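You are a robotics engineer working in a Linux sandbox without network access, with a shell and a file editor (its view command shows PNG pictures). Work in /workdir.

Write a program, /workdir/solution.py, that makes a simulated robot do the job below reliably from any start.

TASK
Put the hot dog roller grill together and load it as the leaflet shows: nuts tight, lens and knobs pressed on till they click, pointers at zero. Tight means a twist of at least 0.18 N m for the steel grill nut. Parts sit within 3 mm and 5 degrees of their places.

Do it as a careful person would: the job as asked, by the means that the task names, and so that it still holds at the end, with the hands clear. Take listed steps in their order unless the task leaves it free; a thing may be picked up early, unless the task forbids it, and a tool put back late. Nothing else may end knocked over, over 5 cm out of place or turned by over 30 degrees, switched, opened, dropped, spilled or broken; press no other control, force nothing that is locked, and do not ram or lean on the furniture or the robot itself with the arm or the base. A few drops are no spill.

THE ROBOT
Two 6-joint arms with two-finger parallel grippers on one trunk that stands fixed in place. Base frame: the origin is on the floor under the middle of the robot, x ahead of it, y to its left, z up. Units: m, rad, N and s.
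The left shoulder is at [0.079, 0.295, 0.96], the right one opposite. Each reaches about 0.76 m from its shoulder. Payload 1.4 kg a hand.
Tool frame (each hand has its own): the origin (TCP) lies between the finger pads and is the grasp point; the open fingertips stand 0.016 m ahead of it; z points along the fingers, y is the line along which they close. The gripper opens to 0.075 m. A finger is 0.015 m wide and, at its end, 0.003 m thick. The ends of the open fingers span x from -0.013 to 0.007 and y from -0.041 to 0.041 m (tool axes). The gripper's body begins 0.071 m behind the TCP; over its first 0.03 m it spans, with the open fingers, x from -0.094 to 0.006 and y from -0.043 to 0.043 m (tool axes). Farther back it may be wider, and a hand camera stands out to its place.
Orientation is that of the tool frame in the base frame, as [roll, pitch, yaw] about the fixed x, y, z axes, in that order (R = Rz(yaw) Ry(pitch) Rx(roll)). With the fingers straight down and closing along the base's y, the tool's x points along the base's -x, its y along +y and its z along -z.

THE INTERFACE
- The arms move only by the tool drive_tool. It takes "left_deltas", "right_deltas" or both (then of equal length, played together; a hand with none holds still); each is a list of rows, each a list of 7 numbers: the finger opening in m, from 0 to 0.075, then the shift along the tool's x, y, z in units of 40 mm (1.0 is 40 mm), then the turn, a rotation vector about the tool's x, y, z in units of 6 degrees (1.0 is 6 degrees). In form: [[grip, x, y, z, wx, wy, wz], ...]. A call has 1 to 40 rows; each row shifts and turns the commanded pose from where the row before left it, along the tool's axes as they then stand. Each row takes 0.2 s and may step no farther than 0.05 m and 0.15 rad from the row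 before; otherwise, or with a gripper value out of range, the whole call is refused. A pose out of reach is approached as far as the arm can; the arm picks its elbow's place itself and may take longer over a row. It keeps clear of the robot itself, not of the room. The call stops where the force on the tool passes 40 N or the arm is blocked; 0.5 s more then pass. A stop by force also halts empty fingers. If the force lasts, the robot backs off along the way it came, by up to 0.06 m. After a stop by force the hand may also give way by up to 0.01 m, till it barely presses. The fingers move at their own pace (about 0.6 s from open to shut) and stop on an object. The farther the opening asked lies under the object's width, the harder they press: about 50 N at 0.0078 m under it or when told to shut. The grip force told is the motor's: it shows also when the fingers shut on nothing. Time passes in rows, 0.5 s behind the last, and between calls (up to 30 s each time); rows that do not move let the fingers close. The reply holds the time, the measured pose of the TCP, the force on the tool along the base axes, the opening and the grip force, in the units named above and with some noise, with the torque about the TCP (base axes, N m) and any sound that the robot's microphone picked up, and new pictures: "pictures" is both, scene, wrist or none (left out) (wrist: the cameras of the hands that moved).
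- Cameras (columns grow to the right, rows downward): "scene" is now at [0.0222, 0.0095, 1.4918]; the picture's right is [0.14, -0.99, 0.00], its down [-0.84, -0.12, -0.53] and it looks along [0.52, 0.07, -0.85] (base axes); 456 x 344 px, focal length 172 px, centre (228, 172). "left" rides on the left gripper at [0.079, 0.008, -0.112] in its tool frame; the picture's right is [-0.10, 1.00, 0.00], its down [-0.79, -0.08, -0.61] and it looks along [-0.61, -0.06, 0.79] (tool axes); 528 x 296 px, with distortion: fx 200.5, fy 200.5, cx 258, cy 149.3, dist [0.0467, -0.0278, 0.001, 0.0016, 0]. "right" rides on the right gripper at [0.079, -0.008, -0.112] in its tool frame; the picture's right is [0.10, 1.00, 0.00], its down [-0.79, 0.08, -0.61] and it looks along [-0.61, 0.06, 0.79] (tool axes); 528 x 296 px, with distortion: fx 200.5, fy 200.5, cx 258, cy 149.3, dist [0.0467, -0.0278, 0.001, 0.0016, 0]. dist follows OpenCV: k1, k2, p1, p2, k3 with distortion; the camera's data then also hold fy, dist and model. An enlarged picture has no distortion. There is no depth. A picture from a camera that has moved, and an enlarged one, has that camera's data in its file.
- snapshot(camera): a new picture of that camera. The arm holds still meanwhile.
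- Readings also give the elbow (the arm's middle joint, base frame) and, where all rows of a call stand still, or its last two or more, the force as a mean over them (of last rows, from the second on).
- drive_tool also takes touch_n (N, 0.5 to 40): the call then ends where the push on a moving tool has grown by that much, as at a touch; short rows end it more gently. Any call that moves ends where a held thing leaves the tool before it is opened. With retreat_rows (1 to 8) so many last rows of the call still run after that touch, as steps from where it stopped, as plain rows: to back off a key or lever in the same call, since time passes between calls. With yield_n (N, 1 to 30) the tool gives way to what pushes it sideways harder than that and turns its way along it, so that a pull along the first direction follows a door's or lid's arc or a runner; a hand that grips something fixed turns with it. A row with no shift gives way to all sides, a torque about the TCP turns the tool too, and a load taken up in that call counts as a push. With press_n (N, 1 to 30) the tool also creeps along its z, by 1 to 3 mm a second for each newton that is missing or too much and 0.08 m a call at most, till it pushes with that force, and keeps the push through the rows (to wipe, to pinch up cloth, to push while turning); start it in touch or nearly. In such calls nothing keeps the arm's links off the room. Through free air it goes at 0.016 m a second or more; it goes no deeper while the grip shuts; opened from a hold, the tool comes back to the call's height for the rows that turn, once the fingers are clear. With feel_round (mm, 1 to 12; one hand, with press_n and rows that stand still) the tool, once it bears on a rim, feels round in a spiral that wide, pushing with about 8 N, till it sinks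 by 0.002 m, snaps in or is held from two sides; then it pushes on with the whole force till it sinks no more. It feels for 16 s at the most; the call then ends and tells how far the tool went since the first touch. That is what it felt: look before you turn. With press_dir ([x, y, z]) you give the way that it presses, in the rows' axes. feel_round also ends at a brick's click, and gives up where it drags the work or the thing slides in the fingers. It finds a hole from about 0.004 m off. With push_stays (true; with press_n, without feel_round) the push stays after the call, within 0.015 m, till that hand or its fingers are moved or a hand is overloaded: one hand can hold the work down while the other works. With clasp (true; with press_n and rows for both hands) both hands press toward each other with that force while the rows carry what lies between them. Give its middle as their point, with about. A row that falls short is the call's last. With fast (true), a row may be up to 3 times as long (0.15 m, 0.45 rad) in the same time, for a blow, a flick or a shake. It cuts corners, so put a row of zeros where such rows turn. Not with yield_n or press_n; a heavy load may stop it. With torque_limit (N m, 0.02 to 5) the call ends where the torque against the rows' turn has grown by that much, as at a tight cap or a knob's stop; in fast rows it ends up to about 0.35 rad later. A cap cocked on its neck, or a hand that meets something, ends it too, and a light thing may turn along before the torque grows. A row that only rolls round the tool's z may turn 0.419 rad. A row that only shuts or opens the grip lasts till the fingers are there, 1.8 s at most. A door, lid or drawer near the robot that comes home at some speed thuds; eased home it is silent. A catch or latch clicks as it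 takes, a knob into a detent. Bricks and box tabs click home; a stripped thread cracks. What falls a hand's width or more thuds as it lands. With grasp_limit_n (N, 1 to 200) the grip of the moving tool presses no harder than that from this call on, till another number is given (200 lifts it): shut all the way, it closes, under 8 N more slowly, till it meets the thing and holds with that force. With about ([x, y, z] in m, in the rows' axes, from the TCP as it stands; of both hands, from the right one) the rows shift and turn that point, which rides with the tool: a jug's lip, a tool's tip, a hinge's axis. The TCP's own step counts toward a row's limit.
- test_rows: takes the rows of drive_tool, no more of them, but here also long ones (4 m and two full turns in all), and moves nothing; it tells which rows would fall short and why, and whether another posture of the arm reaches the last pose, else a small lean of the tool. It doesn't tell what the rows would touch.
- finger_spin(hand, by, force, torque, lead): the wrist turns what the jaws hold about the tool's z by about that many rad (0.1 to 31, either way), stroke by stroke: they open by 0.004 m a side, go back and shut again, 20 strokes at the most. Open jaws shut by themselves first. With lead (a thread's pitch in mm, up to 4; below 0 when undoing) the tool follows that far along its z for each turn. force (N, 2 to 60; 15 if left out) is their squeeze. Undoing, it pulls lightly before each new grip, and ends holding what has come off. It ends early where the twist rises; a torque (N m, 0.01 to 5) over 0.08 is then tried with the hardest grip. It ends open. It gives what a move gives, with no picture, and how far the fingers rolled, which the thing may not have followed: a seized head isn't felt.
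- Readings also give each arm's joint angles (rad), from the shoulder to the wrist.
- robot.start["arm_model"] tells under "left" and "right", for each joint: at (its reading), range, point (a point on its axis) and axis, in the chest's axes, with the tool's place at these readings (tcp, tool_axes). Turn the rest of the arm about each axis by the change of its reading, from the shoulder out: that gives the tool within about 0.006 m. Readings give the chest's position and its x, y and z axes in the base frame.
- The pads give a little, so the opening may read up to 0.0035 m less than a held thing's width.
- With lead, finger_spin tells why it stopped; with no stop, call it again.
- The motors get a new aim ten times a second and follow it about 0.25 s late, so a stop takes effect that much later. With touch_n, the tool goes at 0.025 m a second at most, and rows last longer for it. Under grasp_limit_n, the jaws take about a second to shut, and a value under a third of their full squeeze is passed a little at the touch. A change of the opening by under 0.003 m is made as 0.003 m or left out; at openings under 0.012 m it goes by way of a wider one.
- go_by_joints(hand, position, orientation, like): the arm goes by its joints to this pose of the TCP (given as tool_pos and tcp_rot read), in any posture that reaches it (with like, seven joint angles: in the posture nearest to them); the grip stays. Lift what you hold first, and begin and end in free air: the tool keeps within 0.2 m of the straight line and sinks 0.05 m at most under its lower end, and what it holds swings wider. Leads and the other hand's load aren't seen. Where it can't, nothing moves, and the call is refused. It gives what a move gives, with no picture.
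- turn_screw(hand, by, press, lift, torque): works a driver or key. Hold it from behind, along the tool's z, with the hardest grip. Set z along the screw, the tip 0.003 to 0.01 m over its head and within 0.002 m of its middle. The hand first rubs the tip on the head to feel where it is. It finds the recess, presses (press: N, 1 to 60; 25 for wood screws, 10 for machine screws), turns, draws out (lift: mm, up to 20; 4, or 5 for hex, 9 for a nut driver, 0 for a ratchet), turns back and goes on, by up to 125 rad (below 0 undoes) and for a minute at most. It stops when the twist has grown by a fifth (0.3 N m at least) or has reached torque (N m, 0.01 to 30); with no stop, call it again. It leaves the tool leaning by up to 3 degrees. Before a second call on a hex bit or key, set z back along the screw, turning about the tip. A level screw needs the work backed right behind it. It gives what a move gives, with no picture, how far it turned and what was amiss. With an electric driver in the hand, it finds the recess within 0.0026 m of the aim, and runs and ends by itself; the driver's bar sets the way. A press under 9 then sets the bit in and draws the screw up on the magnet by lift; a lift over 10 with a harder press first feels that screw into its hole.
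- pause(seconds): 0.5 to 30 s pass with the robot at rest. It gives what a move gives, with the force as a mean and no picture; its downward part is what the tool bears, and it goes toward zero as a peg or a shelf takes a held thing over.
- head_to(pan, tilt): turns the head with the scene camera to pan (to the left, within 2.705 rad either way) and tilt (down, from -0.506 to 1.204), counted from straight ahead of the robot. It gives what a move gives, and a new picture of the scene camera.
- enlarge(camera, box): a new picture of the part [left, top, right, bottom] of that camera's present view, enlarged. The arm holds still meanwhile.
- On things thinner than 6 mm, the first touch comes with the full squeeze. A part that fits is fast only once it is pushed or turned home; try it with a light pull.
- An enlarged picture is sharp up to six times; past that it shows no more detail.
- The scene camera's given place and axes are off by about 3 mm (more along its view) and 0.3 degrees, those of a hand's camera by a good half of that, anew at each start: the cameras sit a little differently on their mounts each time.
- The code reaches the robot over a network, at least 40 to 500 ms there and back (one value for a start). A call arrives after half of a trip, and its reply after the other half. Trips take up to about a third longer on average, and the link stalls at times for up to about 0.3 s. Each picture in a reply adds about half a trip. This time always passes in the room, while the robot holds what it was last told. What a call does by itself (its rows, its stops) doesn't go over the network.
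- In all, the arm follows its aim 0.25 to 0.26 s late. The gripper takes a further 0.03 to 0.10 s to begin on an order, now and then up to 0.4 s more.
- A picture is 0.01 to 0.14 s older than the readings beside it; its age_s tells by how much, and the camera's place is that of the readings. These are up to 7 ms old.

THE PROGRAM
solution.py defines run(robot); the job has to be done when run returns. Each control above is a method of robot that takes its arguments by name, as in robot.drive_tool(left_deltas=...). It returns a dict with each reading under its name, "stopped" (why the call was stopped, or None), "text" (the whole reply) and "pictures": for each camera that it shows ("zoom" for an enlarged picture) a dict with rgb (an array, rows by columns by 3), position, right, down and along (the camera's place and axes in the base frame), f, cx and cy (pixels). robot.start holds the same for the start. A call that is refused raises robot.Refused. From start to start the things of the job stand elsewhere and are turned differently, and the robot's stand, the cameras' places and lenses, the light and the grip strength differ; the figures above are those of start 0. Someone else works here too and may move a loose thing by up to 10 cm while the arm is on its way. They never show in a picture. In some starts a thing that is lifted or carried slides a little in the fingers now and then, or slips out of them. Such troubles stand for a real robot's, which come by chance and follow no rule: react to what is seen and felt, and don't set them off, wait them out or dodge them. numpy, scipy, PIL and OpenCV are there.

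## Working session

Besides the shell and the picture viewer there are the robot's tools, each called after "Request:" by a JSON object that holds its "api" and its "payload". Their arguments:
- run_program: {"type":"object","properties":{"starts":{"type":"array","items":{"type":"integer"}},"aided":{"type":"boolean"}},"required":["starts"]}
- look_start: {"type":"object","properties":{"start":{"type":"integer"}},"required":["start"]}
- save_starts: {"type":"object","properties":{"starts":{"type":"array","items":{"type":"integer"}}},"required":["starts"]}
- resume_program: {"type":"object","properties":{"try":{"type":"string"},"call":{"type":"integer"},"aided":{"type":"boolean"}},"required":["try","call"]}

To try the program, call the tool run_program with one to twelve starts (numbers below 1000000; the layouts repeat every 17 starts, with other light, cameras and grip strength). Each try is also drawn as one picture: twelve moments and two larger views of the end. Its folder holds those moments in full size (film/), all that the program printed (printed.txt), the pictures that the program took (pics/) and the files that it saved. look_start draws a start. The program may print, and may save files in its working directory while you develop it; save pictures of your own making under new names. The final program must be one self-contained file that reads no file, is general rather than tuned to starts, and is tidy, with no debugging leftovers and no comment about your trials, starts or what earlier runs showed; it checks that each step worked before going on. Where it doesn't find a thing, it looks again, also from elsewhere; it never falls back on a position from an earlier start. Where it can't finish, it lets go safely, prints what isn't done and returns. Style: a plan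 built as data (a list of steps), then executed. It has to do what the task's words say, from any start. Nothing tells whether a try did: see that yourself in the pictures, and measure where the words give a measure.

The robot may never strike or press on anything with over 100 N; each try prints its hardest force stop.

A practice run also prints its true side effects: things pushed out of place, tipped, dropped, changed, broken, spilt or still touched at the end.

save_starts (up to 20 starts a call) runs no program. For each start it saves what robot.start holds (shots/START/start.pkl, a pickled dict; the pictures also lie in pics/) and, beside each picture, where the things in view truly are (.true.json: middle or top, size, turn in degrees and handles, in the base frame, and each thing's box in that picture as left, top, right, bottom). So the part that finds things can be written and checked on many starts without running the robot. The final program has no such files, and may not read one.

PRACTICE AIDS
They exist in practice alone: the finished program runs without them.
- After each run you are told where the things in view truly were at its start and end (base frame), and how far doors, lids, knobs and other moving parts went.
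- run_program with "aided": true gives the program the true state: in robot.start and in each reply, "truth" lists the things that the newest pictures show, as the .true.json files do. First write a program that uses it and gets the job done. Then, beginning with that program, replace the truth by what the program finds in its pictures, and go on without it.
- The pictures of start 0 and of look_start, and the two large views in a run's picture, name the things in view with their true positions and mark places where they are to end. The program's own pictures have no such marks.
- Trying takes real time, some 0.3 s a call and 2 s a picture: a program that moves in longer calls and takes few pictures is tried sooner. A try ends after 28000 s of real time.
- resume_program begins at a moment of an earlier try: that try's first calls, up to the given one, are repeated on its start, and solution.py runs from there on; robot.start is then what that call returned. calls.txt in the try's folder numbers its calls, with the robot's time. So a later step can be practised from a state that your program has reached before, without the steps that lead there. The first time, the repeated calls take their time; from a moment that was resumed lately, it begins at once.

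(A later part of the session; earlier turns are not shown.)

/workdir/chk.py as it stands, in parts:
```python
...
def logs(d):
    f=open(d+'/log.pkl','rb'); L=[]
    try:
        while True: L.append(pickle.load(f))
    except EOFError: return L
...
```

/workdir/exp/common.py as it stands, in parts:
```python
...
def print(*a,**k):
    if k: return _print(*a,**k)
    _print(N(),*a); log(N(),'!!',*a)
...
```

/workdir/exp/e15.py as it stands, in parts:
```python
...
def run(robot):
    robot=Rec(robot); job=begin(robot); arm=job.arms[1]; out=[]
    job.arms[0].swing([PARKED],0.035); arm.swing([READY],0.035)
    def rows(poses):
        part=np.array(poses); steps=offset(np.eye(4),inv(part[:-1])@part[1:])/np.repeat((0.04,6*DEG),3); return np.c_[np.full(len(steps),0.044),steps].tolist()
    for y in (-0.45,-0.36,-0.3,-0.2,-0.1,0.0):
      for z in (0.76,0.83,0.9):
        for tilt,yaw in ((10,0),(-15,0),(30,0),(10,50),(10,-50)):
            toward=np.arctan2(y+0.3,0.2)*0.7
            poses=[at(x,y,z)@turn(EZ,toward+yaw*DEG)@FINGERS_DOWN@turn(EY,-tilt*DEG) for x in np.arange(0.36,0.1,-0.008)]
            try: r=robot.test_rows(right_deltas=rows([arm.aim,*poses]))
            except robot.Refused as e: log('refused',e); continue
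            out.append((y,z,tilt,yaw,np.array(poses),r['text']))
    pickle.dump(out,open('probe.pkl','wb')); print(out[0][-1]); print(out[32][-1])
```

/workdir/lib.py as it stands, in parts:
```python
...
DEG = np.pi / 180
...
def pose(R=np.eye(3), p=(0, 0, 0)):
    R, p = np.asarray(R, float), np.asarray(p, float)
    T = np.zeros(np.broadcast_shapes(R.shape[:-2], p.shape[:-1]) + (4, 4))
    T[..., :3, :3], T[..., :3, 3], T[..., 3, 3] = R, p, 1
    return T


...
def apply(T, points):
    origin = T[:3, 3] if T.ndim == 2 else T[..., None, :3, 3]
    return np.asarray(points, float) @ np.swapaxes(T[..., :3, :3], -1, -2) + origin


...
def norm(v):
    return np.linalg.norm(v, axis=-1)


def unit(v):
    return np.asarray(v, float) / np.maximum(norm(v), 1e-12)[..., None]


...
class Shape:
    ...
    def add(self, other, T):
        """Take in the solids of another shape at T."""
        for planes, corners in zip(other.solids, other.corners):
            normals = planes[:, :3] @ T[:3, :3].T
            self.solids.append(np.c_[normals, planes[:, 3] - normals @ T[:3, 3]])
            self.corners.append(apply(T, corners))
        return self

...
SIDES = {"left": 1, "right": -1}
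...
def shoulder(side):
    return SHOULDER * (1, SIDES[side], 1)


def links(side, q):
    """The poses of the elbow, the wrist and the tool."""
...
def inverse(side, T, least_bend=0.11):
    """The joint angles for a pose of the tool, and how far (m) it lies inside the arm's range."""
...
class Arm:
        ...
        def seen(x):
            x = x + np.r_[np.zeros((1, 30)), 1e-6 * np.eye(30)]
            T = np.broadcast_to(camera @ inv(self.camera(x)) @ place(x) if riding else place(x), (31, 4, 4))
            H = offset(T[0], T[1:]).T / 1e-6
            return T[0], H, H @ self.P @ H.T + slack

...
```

Request:
{"api": "run_program", "payload": {"starts": [0,5,7,10]}}

```text
start 0: the program crashed; ended at 265 s after 132 calls; force stops 0; side effects: none; picture: runs/029_start0/film.png
truly, at the start (base frame, m): roller grill middle [0.57, 0.015, 0.795], turned -90.0 degrees; black drip pan middle [0.71, -0.352, 0.748], turned -79.0 degrees; grill roller middle [0.462, 0.427, 0.76], turned 2.0 degrees; grill roller middle [0.463, 0.377, 0.76], turned 2.0 degrees; grill roller middle [0.465, 0.327, 0.76], turned 2.0 degrees; grill roller middle [0.467, 0.277, 0.76], turned 2.0 degrees; grill roller middle [0.468, 0.226, 0.76], turned 2.0 degrees; axle cover middle [0.644, 0.315, 0.746], turned -6.0 degrees; axle cover middle [0.768, 0.318, 0.746], turned 57.0 degrees; splash guard middle [0.475, -0.403, 0.782], turned -7.0 degrees; smoked wiener middle [0.468, -0.173, 0.756], turned 0.0 degrees; smoked wiener middle [0.468, -0.223, 0.756], turned 0.0 degrees; smoked wiener middle [0.468, -0.277, 0.756], turned 0.0 degrees; smoked wiener middle [0.468, -0.323, 0.756], turned 0.0 degrees; steel grill nut middle [0.425, 0.138, 0.749], turned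 -26.0 degrees; grill knob middle [0.367, 0.066, 0.751], turned -109.0 degrees
truly, at the end (base frame, m): roller grill middle [0.57, 0.015, 0.795], turned -90.0 degrees; black drip pan middle [0.71, -0.352, 0.748], turned -79.0 degrees; grill roller middle [0.462, 0.427, 0.76], turned 2.0 degrees; grill roller middle [0.463, 0.377, 0.76], turned 2.0 degrees; grill roller middle [0.465, 0.327, 0.76], turned 2.0 degrees; grill roller middle [0.467, 0.277, 0.76], turned 2.0 degrees; grill roller middle [0.468, 0.226, 0.76], turned 2.0 degrees; axle cover middle [0.644, 0.315, 0.746], turned -6.0 degrees; axle cover middle [0.768, 0.318, 0.746], turned 57.0 degrees; splash guard middle [0.475, -0.403, 0.782], turned -7.0 degrees; smoked wiener middle [0.468, -0.173, 0.756], turned 0.0 degrees; smoked wiener middle [0.468, -0.223, 0.756], turned 0.0 degrees; smoked wiener middle [0.468, -0.277, 0.756], turned 0.0 degrees; smoked wiener middle [0.468, -0.323, 0.756], turned 0.0 degrees; steel grill nut middle [0.4, 0.015, 0.749], turned 27.0 degrees; grill knob middle [0.367, 0.066, 0.751], turned -109.0 degrees
#15 [1, 4, 2, 5, 2, 2, 1, 1]
#32 drop lens [419.8 24.5 796.4] tipped 44
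#51 GOT IT lens 0 t 105
#80 drop nut [424.1 -46.2 796.7] tipped 59
#99 GOT IT nut 0 t 206
#121 drop nut [423.8 -17.4 802.9] tipped 74
Traceback (most recent call last):
  File "solution.py", line 2584, in run
    arm=job.fetch(kind,job.home(plan[kind])); say('GOT IT',kind.name,k,f't {LOG[0].t:.0f}'); t=arm.held; job.lay_aside(arm,True); t.placed=True; break
  File "solution.py", line 1945, in fetch
    plan = plan_fetch(self.scene, self.arms, self.find(kind), home, 2 * done)
                                             ~~~~~~~~~^^^^^^
  File "solution.py", line 1935, in find
    self.inspect(thing)
    ~~~~~~~~~~~~^^^^^^^
  File "solution.py", line 2475, in g
    r=f(self,*a,**k)
  File "solution.py", line 1914, in inspect
    self.scene.mistakes += [thing.T] * (thing.misses > 0 or fit.share < 0.25)
                           ~~~~~~~~~~^~~~~~~~~~~~~~~~~~~~~~~~~~~~~~~~~~~~~~~~
TypeError: can't multiply sequence by non-int of type 'numpy.bool'

start 5: the program crashed; ended at 343 s after 170 calls; force stops 0; side effects: none; picture: runs/029_start5/film.png
truly, at the start (base frame, m): roller grill middle [0.42, -0.335, 0.795], turned -90.0 degrees; black drip pan middle [0.585, -0.667, 0.748], turned -57.0 degrees; grill roller middle [0.337, 0.062, 0.76], turned 3.0 degrees; grill roller middle [0.339, 0.012, 0.76], turned 3.0 degrees; grill roller middle [0.342, -0.038, 0.76], turned 3.0 degrees; grill roller middle [0.344, -0.088, 0.76], turned 3.0 degrees; grill roller middle [0.347, -0.14, 0.76], turned 3.0 degrees; axle cover middle [0.515, -0.03, 0.746], turned 3.0 degrees; axle cover middle [0.645, 0.036, 0.746], turned 152.0 degrees; splash guard middle [0.378, -0.766, 0.782], turned 3.0 degrees; smoked wiener middle [0.384, -0.512, 0.756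], turned -5.0 degrees; smoked wiener middle [0.379, -0.561, 0.756], turned -5.0 degrees; smoked wiener middle [0.374, -0.614, 0.756], turned -5.0 degrees; smoked wiener middle [0.37, -0.661, 0.756], turned -5.0 degrees; steel grill nut middle [0.241, -0.194, 0.749], turned -99.0 degrees; grill knob middle [0.242, -0.271, 0.751], turned 107.0 degrees
truly, at the end (base frame, m): roller grill middle [0.42, -0.335, 0.795], turned -90.0 degrees; black drip pan middle [0.585, -0.667, 0.748], turned -57.0 degrees; grill roller middle [0.337, 0.062, 0.76], turned 3.0 degrees; grill roller middle [0.339, 0.012, 0.76], turned 3.0 degrees; grill roller middle [0.342, -0.038, 0.76], turned 3.0 degrees; grill roller middle [0.344, -0.088, 0.76], turned 3.0 degrees; grill roller middle [0.347, -0.14, 0.76], turned 3.0 degrees; axle cover middle [0.515, -0.03, 0.746], turned 3.0 degrees; axle cover middle [0.645, 0.036, 0.746], turned 152.0 degrees; splash guard middle [0.378, -0.766, 0.782], turned 3.0 degrees; smoked wiener middle [0.384, -0.512, 0.756], turned -5.0 degrees; smoked wiener middle [0.379, -0.561, 0.756], turned -5.0 degrees; smoked wiener middle [0.374, -0.614, 0.756], turned -5.0 degrees; smoked wiener middle [0.37, -0.661, 0.756], turned -5.0 degrees; steel grill nut middle [0.241, -0.194, 0.749], turned -99.0 degrees; grill knob middle [0.242, -0.271, 0.751], turned 107.0 degrees
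#16 [1, 4, 2, 5, 2, 2, 1, 1]
#32 drop lens [246.2 -343.5 796.8] tipped 39
#49 trouble lens stopped in row 23 (right hand): the arm was blocked (arm near the robot's body); the commanded pose is now the measured one
#82 trouble lens the lens isn't where it was
#94 trouble lens the lens isn't where it was
#106 trouble lens the lens isn't where it was
#118 trouble lens the lens isn't where it was
#130 trouble lens the lens isn't where it was
#145 drop nut [259.2 -469.0 800.4] tipped 59
Traceback (most recent call last):
  File "solution.py", line 2584, in run
    arm=job.fetch(kind,job.home(plan[kind])); say('GOT IT',kind.name,k,f't {LOG[0].t:.0f}'); t=arm.held; job.lay_aside(arm,True); t.placed=True; break
  File "solution.py", line 1945, in fetch
    plan = plan_fetch(self.scene, self.arms, self.find(kind), home, 2 * done)
                                             ~~~~~~~~~^^^^^^
  File "solution.py", line 1935, in find
    self.inspect(thing)
    ~~~~~~~~~~~~^^^^^^^
  File "solution.py", line 2475, in g
    r=f(self,*a,**k)
  File "solution.py", line 1914, in inspect
    self.scene.mistakes += [thing.T] * (thing.misses > 0 or fit.share < 0.25)
                           ~~~~~~~~~~^~~~~~~~~~~~~~~~~~~~~~~~~~~~~~~~~~~~~~~~
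TypeError: can't multiply sequence by non-int of type 'numpy.bool'

start 7: the program crashed; ended at 133 s after 70 calls; force stops 0; side effects: none; picture: runs/029_start7/film.png
truly, at the start (base frame, m): roller grill middle [0.57, 0.015, 0.795], turned -90.0 degrees; black drip pan middle [0.678, -0.287, 0.748], turned -165.0 degrees; grill roller middle [0.477, 0.396, 0.76], turned -1.0 degrees; grill roller middle [0.476, 0.346, 0.76], turned -1.0 degrees; grill roller middle [0.475, 0.296, 0.76], turned -1.0 degrees; grill roller middle [0.475, 0.246, 0.76], turned -1.0 degrees; grill roller middle [0.474, 0.194, 0.76], turned -1.0 degrees; axle cover middle [0.635, 0.252, 0.746], turned 9.0 degrees; axle cover middle [0.744, 0.392, 0.746], turned -163.0 degrees; splash guard middle [0.454, -0.39, 0.782], turned 4.0 degrees; smoked wiener middle [0.445, -0.169, 0.756], turned 0.0 degrees; smoked wiener middle [0.445, -0.219, 0.756], turned 0.0 degrees; smoked wiener middle [0.445, -0.272, 0.756], turned 0.0 degrees; smoked wiener middle [0.445, -0.319, 0.756], turned 0.0 degrees; steel grill nut middle [0.409, 0.143, 0.749], turned -99.0 degrees; grill knob middle [0.402, 0.078, 0.751], turned 98.0 degrees
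truly, at the end (base frame, m): roller grill middle [0.57, 0.015, 0.795], turned -90.0 degrees; black drip pan middle [0.678, -0.287, 0.748], turned -165.0 degrees; grill roller middle [0.477, 0.396, 0.76], turned -1.0 degrees; grill roller middle [0.476, 0.346, 0.76], turned -1.0 degrees; grill roller middle [0.475, 0.296, 0.76], turned -1.0 degrees; grill roller middle [0.475, 0.246, 0.76], turned -1.0 degrees; grill roller middle [0.474, 0.194, 0.76], turned -1.0 degrees; axle cover middle [0.635, 0.252, 0.746], turned 9.0 degrees; axle cover middle [0.744, 0.392, 0.746], turned -163.0 degrees; splash guard middle [0.454, -0.39, 0.782], turned 4.0 degrees; smoked wiener middle [0.445, -0.169, 0.756], turned 0.0 degrees; smoked wiener middle [0.445, -0.219, 0.756], turned 0.0 degrees; smoked wiener middle [0.445, -0.272, 0.756], turned 0.0 degrees; smoked wiener middle [0.445, -0.319, 0.756], turned 0.0 degrees; steel grill nut middle [0.409, 0.143, 0.749], turned -99.0 degrees; grill knob middle [0.402, 0.078, 0.751], turned 98.0 degrees
#15 [1, 4, 2, 5, 2, 2, 1, 1]
#30 no place
#59 drop nut [426.2 -38.7 807.0] tipped 84
Traceback (most recent call last):
  File "solution.py", line 2584, in run
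    arm=job.fetch(kind,job.home(plan[kind])); say('GOT IT',kind.name,k,f't {LOG[0].t:.0f}'); t=arm.held; job.lay_aside(arm,True); t.placed=True; break
  File "solution.py", line 1945, in fetch
    plan = plan_fetch(self.scene, self.arms, self.find(kind), home, 2 * done)
                                             ~~~~~~~~~^^^^^^
  File "solution.py", line 1935, in find
    self.inspect(thing)
    ~~~~~~~~~~~~^^^^^^^
  File "solution.py", line 2475, in g
    r=f(self,*a,**k)
  File "solution.py", line 1914, in inspect
    self.scene.mistakes += [thing.T] * (thing.misses > 0 or fit.share < 0.25)
                           ~~~~~~~~~~^~~~~~~~~~~~~~~~~~~~~~~~~~~~~~~~~~~~~~~~
TypeError: can't multiply sequence by non-int of type 'numpy.bool'

start 10: the program ran to its end; ended at 373 s after 205 calls; force stops 0; side effects: none; picture: runs/029_start10/film.png
truly, at the start (base frame, m): roller grill middle [0.57, 0.015, 0.795], turned -90.0 degrees; black drip pan middle [0.734, -0.371, 0.748], turned 57.0 degrees; grill roller middle [0.49, 0.433, 0.76], turned -6.0 degrees; grill roller middle [0.484, 0.383, 0.76], turned -6.0 degrees; grill roller middle [0.479, 0.333, 0.76], turned -6.0 degrees; grill roller middle [0.473, 0.284, 0.76], turned -6.0 degrees; grill roller middle [0.468, 0.232, 0.76], turned -6.0 degrees; axle cover middle [0.7, 0.452, 0.746], turned -71.0 degrees; axle cover middle [0.7, 0.307, 0.746], turned -123.0 degrees; splash guard middle [0.478, -0.389, 0.782], turned -4.0 degrees; smoked wiener middle [0.485, -0.169, 0.756], turned -1.0 degrees; smoked wiener middle [0.484, -0.219, 0.756], turned -1.0 degrees; smoked wiener middle [0.483, -0.272, 0.756], turned -1.0 degrees; smoked wiener middle [0.483, -0.319, 0.756],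 turned -1.0 degrees; steel grill nut middle [0.363, 0.164, 0.749], turned -26.0 degrees; grill knob middle [0.43, 0.023, 0.751], turned -82.0 degrees
truly, at the end (base frame, m): roller grill middle [0.57, 0.015, 0.795], turned -90.0 degrees; black drip pan middle [0.734, -0.371, 0.748], turned 57.0 degrees; grill roller middle [0.49, 0.433, 0.76], turned -6.0 degrees; grill roller middle [0.484, 0.383, 0.76], turned -6.0 degrees; grill roller middle [0.479, 0.333, 0.76], turned -6.0 degrees; grill roller middle [0.473, 0.284, 0.76], turned -6.0 degrees; grill roller middle [0.468, 0.232, 0.76], turned -6.0 degrees; axle cover middle [0.7, 0.452, 0.746], turned -71.0 degrees; axle cover middle [0.7, 0.307, 0.746], turned -123.0 degrees; splash guard middle [0.478, -0.389, 0.782], turned -4.0 degrees; smoked wiener middle [0.485, -0.169, 0.756], turned -1.0 degrees; smoked wiener middle [0.484, -0.219, 0.756], turned -1.0 degrees; smoked wiener middle [0.483, -0.272, 0.756], turned -1.0 degrees; smoked wiener middle [0.483, -0.319, 0.756], turned -1.0 degrees; steel grill nut middle [0.385, 0.077, 0.749], turned -24.0 degrees; grill knob middle [0.43, 0.023, 0.751], turned -82.0 degrees
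#15 [1, 4, 2, 5, 2, 2, 1, 1]
#31 drop lens [411.8 113.6 794.3] tipped 45
#49 GOT IT lens 0 t 91
#79 drop nut [408.0 -82.2 800.5] tipped 74
#131 trouble nut stopped in row 6 (right hand): the held thing left the tool; the commanded pose is now the measured one
#183 GOT IT nut 1 t 342
#197 TROUBLE nut the nut isn't where it was
```

```bash
cd /workdir; python3 - <<'EOF'
import sys; sys.path.insert(0,'/tmp'); from ed import sub
sub('j_job.py','''            self.scene.mistakes += [thing.T] * (thing.misses > 0 or fit.share < 0.25)
''','''            self.scene.mistakes.append(thing.T)
''')
EOF
grep -v "  mv\|  rest\|jaws" runs/029_start5/trace.txt | sed -n '/drop lens/,/#95/p' | cut -c1-150 | grep -v "^#[0-9]* !!"; echo; grep -v "  mv\| swing\|  rest\|jaws" runs/029_start10/trace.txt | sed -n '/drop nut/,$p' | cut -c1-130 | grep -v "^#[0-9]* !!"
```

```text
#32 == drop lens [246.2 -343.5 796.8] tipped 39
#33 >> recover ((False,), {})
#37 OVER share 0.80 n 727 off [0.1 0.0 -0.2 0.0 -0.0 -0.0]
#37 >> find_again lens [-170.2 -6.0 56.8] yaw -86.5
#38  swing r q [-57 -17 115 80 90 0] miss [-0.9 -0.7 2.5 -0.4 -0.0 0.0] t 87
#39 << sight lens none
#40  swing r q [-34 -28 75 35 90 0] miss [-2.1 1.1 3.6 -0.6 -0.4 -0.1] t 93
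#48 << sight lens none
#48 >> inspect lens [238 -378 740]
#49 STOPPED stopped in row 23 (right hand): the arm was blocked (arm near the robot's body); the commanded pose is now the measured one
#49 == trouble lens stopped in row 23 (right hand): the arm was blocked (arm near the robot's body); the commanded pose is now the measured one
#49 >> recover ((False,), {})
#53 OVER share 0.78 n 804 off [-0.0 0.0 -0.1 -0.0 -0.0 0.0]
#53 >> inspect lens [238 -378 740]
#54  REALIGN r True True [-7.3 13.4 -22.1 2.2 1.4 -1.0] -> [-7.3 13.4 -22.1 2.2 1.4 -1.0] 0.0s
#54  swing r q [-44 -31 160 27 83 43] miss [-7.3 13.4 -22.1 2.2 1.4 -1.0] t 115
#56   lie share 0.84 n 206 tip 180
#56 << inspect True tip 180 [249 -381 759]
#56 >> relay lens right->None cost 5.9 tip 180 -> 100 tilts 50 30 to [-211.9 -94.2 12.4] yaw 90.3
#56 >> pick lens right cost 0.0 hold [10 0 -2] tilt 130 lean 0 [-167.2 -43.0 18.7] yaw -179.7
#56 >> take_hold lens right
#58  REALIGN r True False [-8.4 12.8 -20.8 2.1 1.4 -1.2] -> [-1.7 1.1 -1.7 0.3 0.6 0.1] 1.3s
#58  swing r q [9 -1 159 18 140 92] miss [-1.7 1.1 -1.7 0.3 0.6 0.1] t 130
#59 SEE r lens ok share 0.63 n 132 off [-1.5 -1.6 -0.5 -0.2 0.0 -0.0] sd [0.10 0.43 0.20 0.27 0.27 0.29] tool [0.5 0.5 0.4 0.1 -0.1 0.0] 0.3s
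#64 SEE r lens FAIL share 0.50 n 79 off [0.5 -1.0 3.3 -0.5 1.9 0.0] sd [0.40 1.23 0.11 0.30 0.56 1.51] tool [0.0 0.0 0.0 0.0 0.0 0.0] 0.3s
#64 SEE r lens ok share 0.55 n 78 off [0.2 -1.1 2.5 4.1 1.7 0.0] sd [0.67 1.91 0.17 0.32 0.67 1.51] tool [-0.0 -0.0 0.0 -0.0 0.0 0.0] 0.1s
#65  swing r q [-61 28 126 46 78 31] miss [0.8 2.4 -2.6 0.5 -0.2 -0.0] t 144
#66 SEE r lens ok share 0.75 n 76 off [0.1 -1.4 0.3 -0.5 0.1 0.4] sd [0.26 0.15 0.80 0.26 1.48 0.53] tool [0.0 -0.0 0.0 -0.0 0.0 0.0] 0.3s
#72 << lower True [-211.5 -95.0 12.2] yaw 90.2
#75 >> find_again lens [-211.5 -95.0 12.4] yaw 90.3
#76  swing r q [-35 -28 74 35 89 0] miss [-1.9 1.1 2.2 -0.6 -0.4 -0.4] t 165
#77 << sight lens [-209.8 -92.1 0.0] yaw 0.3
#77 >> inspect lens [206 -429 740]
#78  swing r q [-64 -43 154 46 83 41] miss [-1.4 4.8 -5.4 1.5 0.0 -0.4] t 172
#80   lie share 0.45 n 160 tip 106
#80 << inspect True tip 106 [216 -429 754]
#80 >> relay lens right->None cost 16.3 tip 106 -> 30 tilts 26 50 to [-169.3 -133.0 4.6] yaw -99.7
#80 >> pick lens right cost 0.0 hold [-13 0 8] tilt 80 lean 3 [-200.1 -91.1 14.3] yaw 11.9
#80 >> take_hold lens right
#81  REALIGN r False False [22.3 -30.5 -77.0 41.3 -18.4 -65.7] -> [22.3 -30.5 -77.0 41.3 -18.4 -65.7] 0.0s
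#81  swing r q [-65 -40 154 44 82 45] miss [22.3 -30.5 -77.0 41.3 -18.4 -65.7] t 180
#82 SEE r lens FAIL share 0.46 n 80 off [0.7 -0.4 0.3 0.0 2.2 -0.5] sd [0.35 0.79 1.44 3.96 0.72 1.43] tool [0.0 0.0 0.0 0.0 0.0 0.0] 0.3s
#82 == trouble lens the lens isn't where it was
#82 >> recover ((False,), {})
#86 OVER share 0.78 n 821 off [0.0 -0.0 -0.1 -0.0 -0.0 -0.0]
#86 >> find_again lens [-200.1 -91.1 14.3] yaw 11.9
#88  REALIGN r False False [112.8 -42.9 517.0 -78.3 -23.4 32.7] -> [0.4 -0.3 0.9 -0.4 0.2 0.1] 2.2s
#88  swing r q [-34 -29 75 34 90 0] miss [0.4 -0.3 0.9 -0.4 0.2 0.1] t 190
#89 << sight lens [-210.3 -92.3 0.0] yaw 0.3
#89 >> inspect lens [206 -430 740]
#90  swing r q [-65 -43 154 46 82 41] miss [-1.1 5.1 -5.2 1.5 0.1 -0.5] t 196
#92   lie share 0.46 n 158 tip 106
#92 << inspect True tip 106 [216 -429 754]
#92 >> relay lens right->None cost 16.6 tip 106 -> 30 tilts 26 50 to [-199.8 -239.0 4.6] yaw -79.7
#92 >> pick lens right cost 0.0 hold [-13 0 8] tilt 80 lean 0 [-200.1 -91.9 14.4] yaw 0.0
#92 >> take_hold lens right
#93  REALIGN r False False [24.5 -29.5 -75.9 39.6 -21.2 -66.9] -> [24.5 -29.5 -75.9 39.6 -21.2 -66.9] 0.0s
#93  swing r q [-65 -41 154 45 82 44] miss [24.5 -29.5 -75.9 39.6 -21.2 -66.9] t 204
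#94 SEE r lens FAIL share 0.48 n 80 off [0.4 -2.0 0.6 -0.2 1.7 0.2] sd [0.35 0.88 1.33 3.96 0.68 1.40] tool [0.0 0.0 0.0 0.0 0.0 0.0] 0.3s
#94 == trouble lens the lens isn't where it was
#94 >> recover ((False,), {})
#98 OVER share 0.78 n 820 off [0.0 -0.0 -0.1 -0.0 -0.0 0.0]
#98 >> find_again lens [-200.1 -91.9 14.4] yaw 0.0
#100  REALIGN r False False [112.5 -42.5 517.5 -78.3 -23.8 33.1] -> [0.7 -0.7 1.1 -0.4 0.2 -0.2] 2.1s
#100  swing r q [-35 -29 75 34 90 1] miss [0.7 -0.7 1.1 -0.4 0.2 -0.2] t 214
#101 << sight lens [-210.2 -92.4 0.0] yaw 0.3
#101 >> inspect lens [206 -430 740]
#102  swing r q [-65 -43 154 46 82 41] miss [-1.8 5.8 -5.3 1.5 0.1 -0.4] t 220
#104   lie share 0.47 n 158 tip 106
#104 << inspect True tip 106 [216 -431 754]
#104 >> relay lens right->None cost 15.8 tip 106 -> 30 tilts 26 50 to [-169.2 -135.8 4.6] yaw -99.7
#104 >> pick lens right cost 0.0 hold [-13 0 8] tilt 80 lean 0 [-200.0 -93.9 14.1] yaw 0.4
#104 >> take_hold lens right
#105  REALIGN r False False [24.1 -29.7 -76.7 39.3 -20.4 -66.1] -> [24.1 -29.7 -76.7 39.3 -20.4 -66.1] 0.0s
#105  swing r q [-66 -41 154 44 81 44] miss [24.1 -29.7 -76.7 39.3 -20.4 -66.1] t 229
#106 SEE r lens FAIL share 0.46 n 80 off [0.8 1.8 -0.3 0.2 1.4 -0.3] sd [0.35 0.78 1.39 3.96 0.69 1.43] tool [0.0 0.0 0.0 0.0 0.0 0.0] 0.3s
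#106 == trouble lens the lens isn't where it was
#106 >> recover ((False,), {})
#110 OVER share 0.79 n 821 off [0.0 0.0 -0.1 -0.0 -0.0 0.0]
#110 >> find_again lens [-200.0 -93.9 14.1] yaw 0.4
#112  REALIGN r False False [111.8 -41.3 518.6 -78.3 -23.9 32.8] -> [-0.4 -0.5 1.3 -0.3 0.1 -0.1] 2.2s
#112  swing r q [-34 -29 75 34 90 0] miss [-0.4 -0.5 1.3 -0.3 0.1 -0.1] t 239
#113 << sight lens [-208.7 -93.1 0.0] yaw 0.3
#113 >> inspect lens [207 -430 740]
#114  swing r q [-64 -42 154 45 83 42] miss [-1.2 5.5 -5.2 1.4 0.0 -0.3] t 245
#116   lie share 0.45 n 158 tip 106
#116 << inspect True tip 106 [215 -432 754]
#116 >> relay lens right->None cost 16.1 tip 106 -> 30 tilts 26 50 to [-200.3 -242.1 4.6] yaw -79.7
#116 >> pick lens right cost 0.0 hold [-13 0 8] tilt 80 lean 0 [-200.6 -95.1 14.3] yaw 0.1
#116 >> take_hold lens right
#117  REALIGN r False False [23.8 -30.6 -75.5 39.1 -20.9 -66.7] -> [23.8 -30.6 -75.5 39.1 -20.9 -66.7] 0.0s
#117  swing r q [-65 -41 154 44 82 44] miss [23.8 -30.6 -75.5 39.1 -20.9 -66.7] t 253
#118 SEE r lens FAIL share 0.47 n 80 off [1.2 0.6 0.1 0.0 1.4 0.3] sd [0.33 0.82 1.32 3.96 0.69 1.40] tool [0.0 0.0 0.0 0.0 0.0 0.0] 0.3s
#118 == trouble lens the lens isn't where it was
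#118 >> recover ((False,), {})
#122 OVER share 0.79 n 819 off [-0.0 0.0 -0.1 -0.0 -0.0 0.0]
#122 >> find_again lens [-200.6 -95.1 14.3] yaw 0.1
#124  REALIGN r False False [112.4 -41.3 516.9 -78.1 -24.1 33.1] -> [-0.5 -0.2 2.9 -0.4 -0.2 -0.4] 2.1s
#124  swing r q [-35 -29 75 34 89 0] miss [-0.5 -0.2 2.9 -0.4 -0.2 -0.4] t 264
#125 << sight lens [-208.7 -93.0 0.0] yaw 0.3
#125 >> inspect lens [207 -430 740]
#126  swing r q [-64 -42 154 45 83 42] miss [-1.3 5.2 -5.0 1.5 0.1 -0.3] t 270
#128   lie share 0.46 n 162 tip 106
#128 << inspect True tip 106 [216 -429 754]
#128 >> relay lens right->None cost 16.7 tip 106 -> 30 tilts 26 50 to [-199.9 -238.2 4.6] yaw -79.7
#128 >> pick lens right cost 0.0 hold [-13 0 8] tilt 80 lean 3 [-200.2 -91.1 14.3] yaw 11.8
#128 >> take_hold lens right
#129  REALIGN r False False [22.5 -29.8 -77.3 42.0 -18.7 -66.3] -> [22.5 -29.8 -77.3 42.0 -18.7 -66.3] 0.0s
#129  swing r q [-65 -41 154 44 82 45] miss [22.5 -29.8 -77.3 42.0 -18.7 -66.3] t 278
#130 SEE r lens FAIL share 0.46 n 81 off [0.9 -0.3 0.3 -0.1 2.0 0.4] sd [0.36 0.79 1.45 3.96 0.69 1.39] tool [0.0 0.0 0.0 0.0 0.0 0.0] 0.3s
#130 == trouble lens the lens isn't where it was
#130 >> recover ((False,), {})
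#134 OVER share 0.78 n 819 off [-0.0 0.0 -0.1 -0.0 -0.0 0.0]
#134 >> find_again lens [-200.2 -91.1 14.3] yaw 11.8
#136  REALIGN r False False [111.0 -42.8 517.3 -78.1 -23.2 32.6] -> [-0.1 -0.1 1.8 -0.5 0.2 -0.2] 2.2s
#136  swing r q [-35 -29 75 34 90 1] miss [-0.1 -0.1 1.8 -0.5 0.2 -0.2] t 288
#137 << sight lens [-210.1 -92.5 0.0] yaw 0.3
#137 >> pick nut right cost 1.7 hold [-2 0 23] tilt 10 lean 0 [-204.7 -151.2 0.0] yaw 0.3
#137 >> take_hold nut right
#138  swing r q [-54 6 139 22 94 29] miss [-3.0 -0.6 -1.3 0.4 0.0 -0.3] t 295
#139 SEE r nut ok share 0.73 n 146 off [-2.0 -2.3 2.0 -0.7 0.1 -0.1] sd [0.11 0.27 0.34 0.30 0.32 0.28] tool [-0.0 1.8 -1.8 0.6 -0.1 0.1] 0.3s
#144 SEE r nut ok share 0.83 n 110 off [0.2 -1.5 -0.4 -0.5 0.3 0.0] sd [0.16 0.38 0.34 0.31 0.38 1.51] tool [0.0 -0.0 -0.0 -0.0 0.0 0.0] 0.3s
#145  swing r q [-70 50 99 67 58 36] miss [0.8 0.2 2.4 1.1 -0.2 -0.6] t 308
#145 == drop nut [259.2 -469.0 800.4] tipped 59
#146 >> recover ((False,), {})
#150 OVER share 0.79 n 819 off [0.0 -0.0 -0.1 -0.0 -0.0 0.0]
#150 >> find_again nut [-156.5 -131.3 60.4] yaw -112.9
#151  swing r q [-35 -29 75 35 90 0] miss [-0.1 0.7 4.0 -0.4 -0.5 0.0] t 322
#152 << sight nut none
#160 << sight nut none
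#160 >> inspect nut [291 -424 740]
#161  swing r q [-42 -18 150 24 86 50] miss [1.4 0.4 -1.6 0.6 -0.1 -0.3] t 337
#163  swing r q [-18 -18 151 24 94 -46] miss [1.6 -0.9 1.6 -0.1 -0.1 0.4] t 342
#164   lie share 0.35 n 265 tip 180

#79 == drop nut [408.0 -82.2 800.5] tipped 74
#80 >> recover ((False,), {})
#84 OVER share 0.77 n 989 off [0.0 -0.0 -0.0 0.0 0.0 -0.0]
#84 >> find_again nut [-162.6 -95.8 60.5] yaw -59.4
#86 << sight nut none
#94 << sight nut none
#94 >> inspect nut [409 -98 740]
#98   lie share 0.52 n 240 tip 90
#98 << inspect True tip 90 [415 -85 753]
#98 >> relay nut right->None cost 11.1 tip 90 -> 20 tilts 30 40 to [-203.9 82.5 3.8] yaw 159.8
#98 >> pick nut right cost 0.0 hold [14 0 20] tilt 60 lean 0 [-155.7 -99.1 12.9] yaw -61.7
#98 >> take_hold nut right
#100 SEE r nut ok share 0.57 n 155 off [-3.2 -0.1 0.8 -0.1 0.1 0.3] sd [0.27 0.34 0.45 1.98 3.51 0.44] tool [0.7 -0.0 -0.2 0.0 -0.
#106 SEE r nut ok share 0.76 n 116 off [0.7 -0.7 0.5 0.4 0.2 -0.4] sd [0.23 0.31 0.29 0.81 1.33 0.48] tool [0.0 -0.0 0.0 0.0 -0.0 
#108 SEE r nut ok share 0.79 n 115 off [0.0 -0.0 0.2 -0.1 -0.1 0.0] sd [0.13 0.12 0.39 0.59 0.41 1.42] tool [-0.0 0.0 -0.0 -0.0 0.
#115 << lower True [-204.5 82.9 3.8] yaw 160.0
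#118 >> find_again nut [-204.5 82.9 3.8] yaw 159.8
#120 << sight nut [-206.4 85.8 -0.2] yaw -0.2
#120 >> inspect nut [363 99 740]
#124   lie share 0.45 n 242 tip 0
#124 << inspect True tip 0 [363 100 740]
#124 >> pick nut right cost 2.5 hold [-8 0 23] tilt 35 lean 0 [-206.6 86.9 -0.3] yaw -0.2
#124 >> take_hold nut right
#127 SEE r nut ok share 0.68 n 162 off [-1.1 -0.6 1.2 0.5 0.2 0.0] sd [0.09 0.42 0.27 0.21 0.24 0.25] tool [0.4 -0.5 -1.1 -0.2 -0.
#131 STOPPED stopped in row 6 (right hand): the held thing left the tool; the commanded pose is now the measured one
#131 == trouble nut stopped in row 6 (right hand): the held thing left the tool; the commanded pose is now the measured one
#131 >> recover ((False,), {})
#136 OVER share 0.62 n 514 off [0.0 -0.0 -0.1 -0.0 -0.0 -0.0]
#136 >> find_again nut [-208.4 84.1 30.6] yaw 89.8
#138  REALIGN r True False [-1.2 0.9 0.2 -0.1 0.2 -0.2] -> [-1.5 0.8 0.3 -0.1 0.2 -0.1] 0.8s
#139 << sight nut none
#147 << sight nut none
#147 >> inspect nut [367 95 740]
#151   lie share 0.70 n 238 tip 38
#151 << inspect True tip 38 [365 96 744]
#151 >> relay nut left->None cost 0.9 tip 38 -> 0 tilts 8 30 to [-190.2 -97.6 1.0] yaw -60.2
#151 >> pick nut left cost 0.0 hold [-5 0 21] tilt 30 lean 0 [-204.5 82.4 3.6] yaw 2.0
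#151 >> take_hold nut left
#153 SEE l nut ok share 0.66 n 143 off [-2.7 1.1 0.3 0.2 -0.1 -0.3] sd [0.24 0.14 0.61 3.06 0.28 3.91] tool [0.7 -0.2 -0.0 -0.0 -0
#158 SEE l nut ok share 0.80 n 126 off [0.6 -0.1 1.7 0.1 0.4 -0.1] sd [0.20 0.11 0.38 0.97 0.18 1.19] tool [-0.0 -0.0 0.1 0.0 -0.0
#160 SEE l nut ok share 0.87 n 125 off [-0.1 0.3 0.1 -0.0 0.0 -0.0] sd [0.18 0.30 0.16 0.18 0.20 1.51] tool [0.0 0.0 0.0 0.0 -0.0 
#167 << lower True [-189.6 -99.5 1.6] yaw -60.3
#170 >> find_again nut [-189.6 -99.5 1.0] yaw -60.2
#172 << sight nut [-187.8 -96.3 -0.2] yaw -0.2
#172 >> inspect nut [383 -83 740]
#176   lie share 0.68 n 259 tip 0
#176 << inspect True tip 0 [382 -82 739]
#176 >> pick nut right cost 2.6 hold [-8 0 23] tilt 35 lean 0 [-188.3 -95.7 -1.3] yaw -0.2
#176 >> take_hold nut right
#178 SEE r nut ok share 0.67 n 166 off [-0.5 -0.5 0.8 0.4 0.1 -0.0] sd [0.09 0.37 0.25 0.20 0.25 0.25] tool [-0.0 -0.3 -0.7 -0.2 -
#183 SEE r nut ok share 0.70 n 124 off [0.1 1.2 0.3 0.1 -0.0 0.0] sd [0.15 0.41 0.20 0.25 0.33 1.51] tool [0.0 0.0 0.0 0.0 -0.0 0.
#183 == GOT IT nut 1 t 342
#183 >> lay_aside 
#185 SEE r nut ok share 0.72 n 124 off [-0.0 -0.1 0.1 0.1 -0.0 -0.0] sd [0.12 0.39 0.17 0.21 0.22 1.51] tool [-0.0 0.0 0.0 -0.0 0.
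#192 << lower True [-188.9 -96.7 -1.5] yaw 79.9
#195 >> pick nut right cost 2.6 hold [-8 0 23] tilt 35 lean 0 [-206.7 149.4 -0.2] yaw -0.2
#195 >> take_hold nut right
#197 SEE r nut FAIL share 0.03 n 164 off [0.6 -0.0 0.2 0.0 -0.0 -0.0] sd [0.63 1.09 0.89 0.36 0.39 0.26] tool [0.0 0.0 0.0 0.0 0.0
#197 == TROUBLE nut the nut isn't where it was
#197 >> recover ((False,), {})
#201 OVER share 0.80 n 552 off [-0.1 -0.0 0.0 -0.0 -0.0 -0.0]
#201 >> find_again nut [-206.7 149.4 -0.2] yaw -0.2
#203 << sight nut [-185.0 61.9 -0.2] yaw -0.2
```

```bash
cd /workdir; cat > t1.py <<'EOF'
from chk import *
L=logs('runs/029_start5')
for n,name,k,r in L:
    if n in (49,50,51,52,54,57,78,81,83,84,85,87,88):
        print(n,name,len(k.get('right_deltas',[])),np.round(np.array(r.get('right_joint angles',[0]))*57.3),r.get('right_tool_pos'),r.get('right_elbow'),'|',r['text'][:260].replace('\n',' / ') if n in (49,54,81,87) else '')
EOF
python3 t1.py; cat src/e_kinematics.py
```

```text
49 drive_tool 23 [-42. -29.   0. 157.  24.  84.  42.] [0.2408, -0.4009, 0.8612] [-0.0199, -0.227, 1.1909] | t: 106.6 / left_tool_pos: [0.1449, 0.4328, 0.9988] / left_tcp_rot: [3.14, 0.037, -2.143] / left_contact_force: [0.0, 0.0, -0.2] / left_moment: [0.0, -0.01, -0.02] / left_gripper_width: 0.075 / left_gripper_force: 0.0 / left_joint angles: [-1.0, -0.3, 0.0, 1.998, 1.407, 1.57
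50 drive_tool 4 [-42. -29.   0. 157.  24.  84.  42.] [0.2409, -0.401, 0.8613] [-0.0199, -0.227, 1.1909] | 
51 drive_tool 1 [-42. -29.   0. 157.  24.  84.  42.] [0.2409, -0.4011, 0.8614] [-0.0199, -0.227, 1.1909] | 
52 drive_tool 5 [-46. -35.   0. 152.  35.  82.  38.] [0.2301, -0.406, 0.8954] [-0.0309, -0.2061, 1.1769] | 
54 drive_tool 7 [-44. -31.   0. 160.  27.  83.  43.] [0.2247, -0.3911, 0.8528] [-0.0229, -0.2192, 1.1862] | t: 114.7 / left_tool_pos: [0.1449, 0.4328, 0.9988] / left_tcp_rot: [3.14, 0.037, -2.143] / left_contact_force: [0.0, 0.4, 0.2] / left_moment: [0.0, 0.0, 0.02] / left_gripper_width: 0.075 / left_gripper_force: 0.0 / left_joint angles: [-1.0, -0.3, 0.0, 1.998, 1.407, 1.573, -
57 drive_tool 11 [  6.  -7.   0. 158.  18. 142.  85.] [0.2632, -0.3816, 0.8276] [0.0471, -0.301, 1.2218] | 
78 drive_tool 21 [-65. -43.   0. 154.  46.  82.  41.] [0.1716, -0.4162, 0.8928] [-0.0089, -0.1559, 1.154] | 
81 drive_tool 15 [-65. -40.   0. 154.  44.  82.  45.] [0.176, -0.4192, 0.8886] [-0.003, -0.164, 1.162] | t: 179.5 / left_tool_pos: [0.1449, 0.4328, 0.9987] / left_tcp_rot: [3.14, 0.037, -2.143] / left_contact_force: [0.0, -0.2, -0.7] / left_moment: [-0.01, 0.01, -0.01] / left_gripper_width: 0.075 / left_gripper_force: 0.1 / left_joint angles: [-1.0, -0.3, 0.0, 1.998, 1.407, 1.
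83 drive_tool 11 [-62. -48.   0. 154.  48.  83.  34.] [0.1666, -0.4096, 0.8981] [-0.0219, -0.1438, 1.1369] | 
84 drive_tool 1 [-62. -48.   0. 154.  48.  83.  34.] [0.1666, -0.4096, 0.8982] [-0.0219, -0.1438, 1.1369] | 
85 drive_tool 7 [-63. -48.   0. 154.  48.  83.  33.] [0.1661, -0.4101, 0.8998] [-0.0222, -0.1432, 1.1349] | 
87 drive_tool 21 [-59. -48.   0. 157.  44.  85.  35.] [0.1715, -0.4104, 0.8863] [-0.029, -0.15, 1.139] | t: 187.4 / left_tool_pos: [0.1449, 0.4328, 0.9987] / left_tcp_rot: [3.14, 0.037, -2.143] / left_contact_force: [-0.4, 0.3, -0.6] / left_moment: [0.0, -0.03, -0.04] / left_gripper_width: 0.075 / left_gripper_force: 0.0 / left_joint angles: [-1.0, -0.3, 0.0, 1.998, 1.407, 1.5
88 go_by_joints 0 [-34. -29.   0.  74.  34.  90.   1.] [0.2839, -0.453, 1.4024] [-0.0281, -0.24, 1.192] | 
# ---------------------------------------------------------------- kinematics of the arms

SIDES = {"left": 1, "right": -1}
SHOULDER = np.array([0.06, 0.3, 0.96])
HUB, UPPER_ARM, FOREARM, WRIST, PALM, ASIDE, ELBOW_ZERO = 0.02, 0.264, 0.2523, 0.074, 0.1664, 0.0437, 0.2404
JOINT_MIN = np.array([-1.5, -1.535, 0.035, -1.535, 0.035, -2.059])
JOINT_MAX = np.array([1.9, 2.059, 3.054, 1.535, 3.106, 2.059])
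JOINT_STIFFNESS = np.array([80, 80, 80, 10, 10, 10.0])
PARKED = np.array([-1.0, -0.3, 2.0, 1.4, 1.57, 0])
RAISED = np.array([-0.6, -0.5, 1.3, 0.6, 1.57, 0])
READY = np.array([0, 0.0, 1.75, 0.95, 1.57, 0])
CHEST = Shape().box((-90, 90), (-385, 385), (860, 895), False)
FINGERS_DOWN = turn(EY, np.pi)


def shoulder(side):
    return SHOULDER * (1, SIDES[side], 1)


def links(side, q):
    """The poses of the elbow, the wrist and the tool."""
    s, q = SIDES[side], np.moveaxis(np.asarray(q, float), -1, 0)
    elbow = at(*shoulder(side)) @ turn(EZ, -s * q[0]) @ at(x=HUB) @ turn(EY, q[1]) @ at(z=UPPER_ARM)
    wrist = elbow @ turn(EY, q[2] - ELBOW_ZERO) @ at(z=FOREARM) @ turn(EY, q[3] + ELBOW_ZERO)
    tool = wrist @ at(z=WRIST) @ turn(EX, s * (np.pi / 2 - q[4])) @ turn(EZ, -s * q[5]) @ at(ASIDE, 0, PALM)
    return elbow, wrist, tool


def forward(side, q):
    return links(side, q)[2]


def inverse(side, T, least_bend=0.11):
    """The joint angles for a pose of the tool, and how far (m) it lies inside the arm's range."""
    s, R = SIDES[side], T[..., :3, :3]
    w = T[..., :3, 3] - R @ (ASIDE, 0, PALM) - shoulder(side)
    swing = np.arctan2(w[..., 1], w[..., 0])
    local = turn(EZ, -swing) @ pose(R)
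    pitch = np.arctan2(local[..., 0, 2], local[..., 2, 2]) % (2 * np.pi)
    lean = -np.arcsin(np.clip(local[..., 1, 2], -1, 1))
    roll = heading(turn(EX, -lean) @ turn(EY, -pitch) @ local)
    out, up = norm(w[..., :2]) - HUB - WRIST * np.sin(pitch), w[..., 2] - WRIST * np.cos(pitch)
    span = np.hypot(out, up)
    bend = np.arccos(np.clip((span ** 2 - UPPER_ARM ** 2 - FOREARM ** 2) / (2 * UPPER_ARM * FOREARM), -1, 1))
    bend = np.maximum(bend, least_bend)
    upper = np.arctan2(out, up) - np.arctan2(FOREARM * np.sin(bend), UPPER_ARM + FOREARM * np.cos(bend))
    q = np.stack([-s * swing, upper, bend + ELBOW_ZERO, pitch - upper - bend - ELBOW_ZERO, np.pi / 2 - s * lean,
                  -s * roll], axis=-1)
    to_limits = np.minimum(q - JOINT_MIN, JOINT_MAX - q).min(axis=-1)
    return q, np.minimum(UPPER_ARM + FOREARM - span, 0.1 * to_limits)


def off_body(side, q):
    """Whether the hand and its camera keep far enough in front of the robot's own body."""
    points = apply(forward(side, q), [(0.079, 0, -0.112), (0, 0, 0)])
    return (points[..., 0] > np.interp(points[..., 2], (0.86, 0.89), (0.195, 0.155))).all(axis=-1)


def jacobian(side, q):
    return offset(forward(side, q), forward(side, q + 1e-6 * np.eye(6))).T / 1e-6


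def pinch(point, yaw, tilt, depth):
    """Poses of the tool with its fingers level on both sides of a point and their lowest corner depth below it.

    The fingers point down and, by tilt, toward yaw; the camera is on the other side. In mm and degrees.
    """
    tilt = np.asarray(tilt) * DEG
    reach = TIP_Z - (depth - 7 * np.abs(np.sin(tilt))) / np.cos(tilt)
    return (at(*[np.asarray(c) * MM for c in point]) @ turn(EZ, np.asarray(yaw) * DEG) @ FINGERS_DOWN
            @ turn(EY, -tilt) @ at(z=-reach * MM))


def arm_shape(side, q, opening=0.075):
    """The bulk of an arm, in the base frame."""
    elbow, wrist, tool = links(side, q)
    joints = np.array([shoulder(side) - 0.03 * EZ, shoulder(side), elbow[:3, 3], wrist[:3, 3],
                       apply(tool, (-ASIDE, 0, -0.14))]) / MM
    s = Shape().add(hand_shape(opening).drum((0, 0, -115), (100, 0, -115), 30), tool)
    for a, b in zip(joints, joints[1:]):
        s.drum(a - 25 * unit(b - a), b + 25 * unit(b - a), 50)
    return s
```

```bash
cd /workdir; cat > t1.py <<'EOF'
from chk import *
rows=[]
for d in sorted(glob.glob('runs/02[0-9]_start*')):
    try: L=logs(d)
    except Exception as e: continue
    for n,name,k,r in L:
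        for side in SIDES:
            if side+'_deltas' in k:
                T=pose(Rotation.from_euler('xyz',r[side+'_tcp_rot']).as_matrix(),r[side+'_tool_pos']); q=inverse(side,T)[0]
                cam=apply(T,(0.079,0,-0.112)); sh=shoulder(side); e,w,_=links(side,q)
                up=unit(e[:3,3]-sh); t=np.clip((cam-sh)@up,0,.264)
                rows.append((norm(cam-sh),norm(cam-sh-t*up),d[5:],n,side[0],(cam*1e3).round(),(T[:3,3]*1e3).round(),(q/DEG).round(),'body' in str(r.get('stopped'))))
rows.sort(key=lambda r:r[0]); seen=set()
for r in rows[:200]:
    key=(r[2],r[3]//12)
    if key in seen and not r[-1]: continue
    seen.add(key); print(f'{r[0]*1e3:.0f} {r[1]*1e3:.0f}',*r[2:])
print()
for r in rows:
    if r[-1]: print(f'{r[0]*1e3:.0f} {r[1]*1e3:.0f}',*r[2:])
EOF
python3 t1.py | cut -c1-140 | head -70
```

```text
Traceback (most recent call last):
  File "/workdir/t1.py", line 9, in <module>
    T=pose(Rotation.from_euler('xyz',r[side+'_tcp_rot']).as_matrix(),r[side+'_tool_pos']); q=inverse(side,T)[0]
                                     ~^^^^^^^^^^^^^^^^^
KeyError: 'right_tcp_rot'
```

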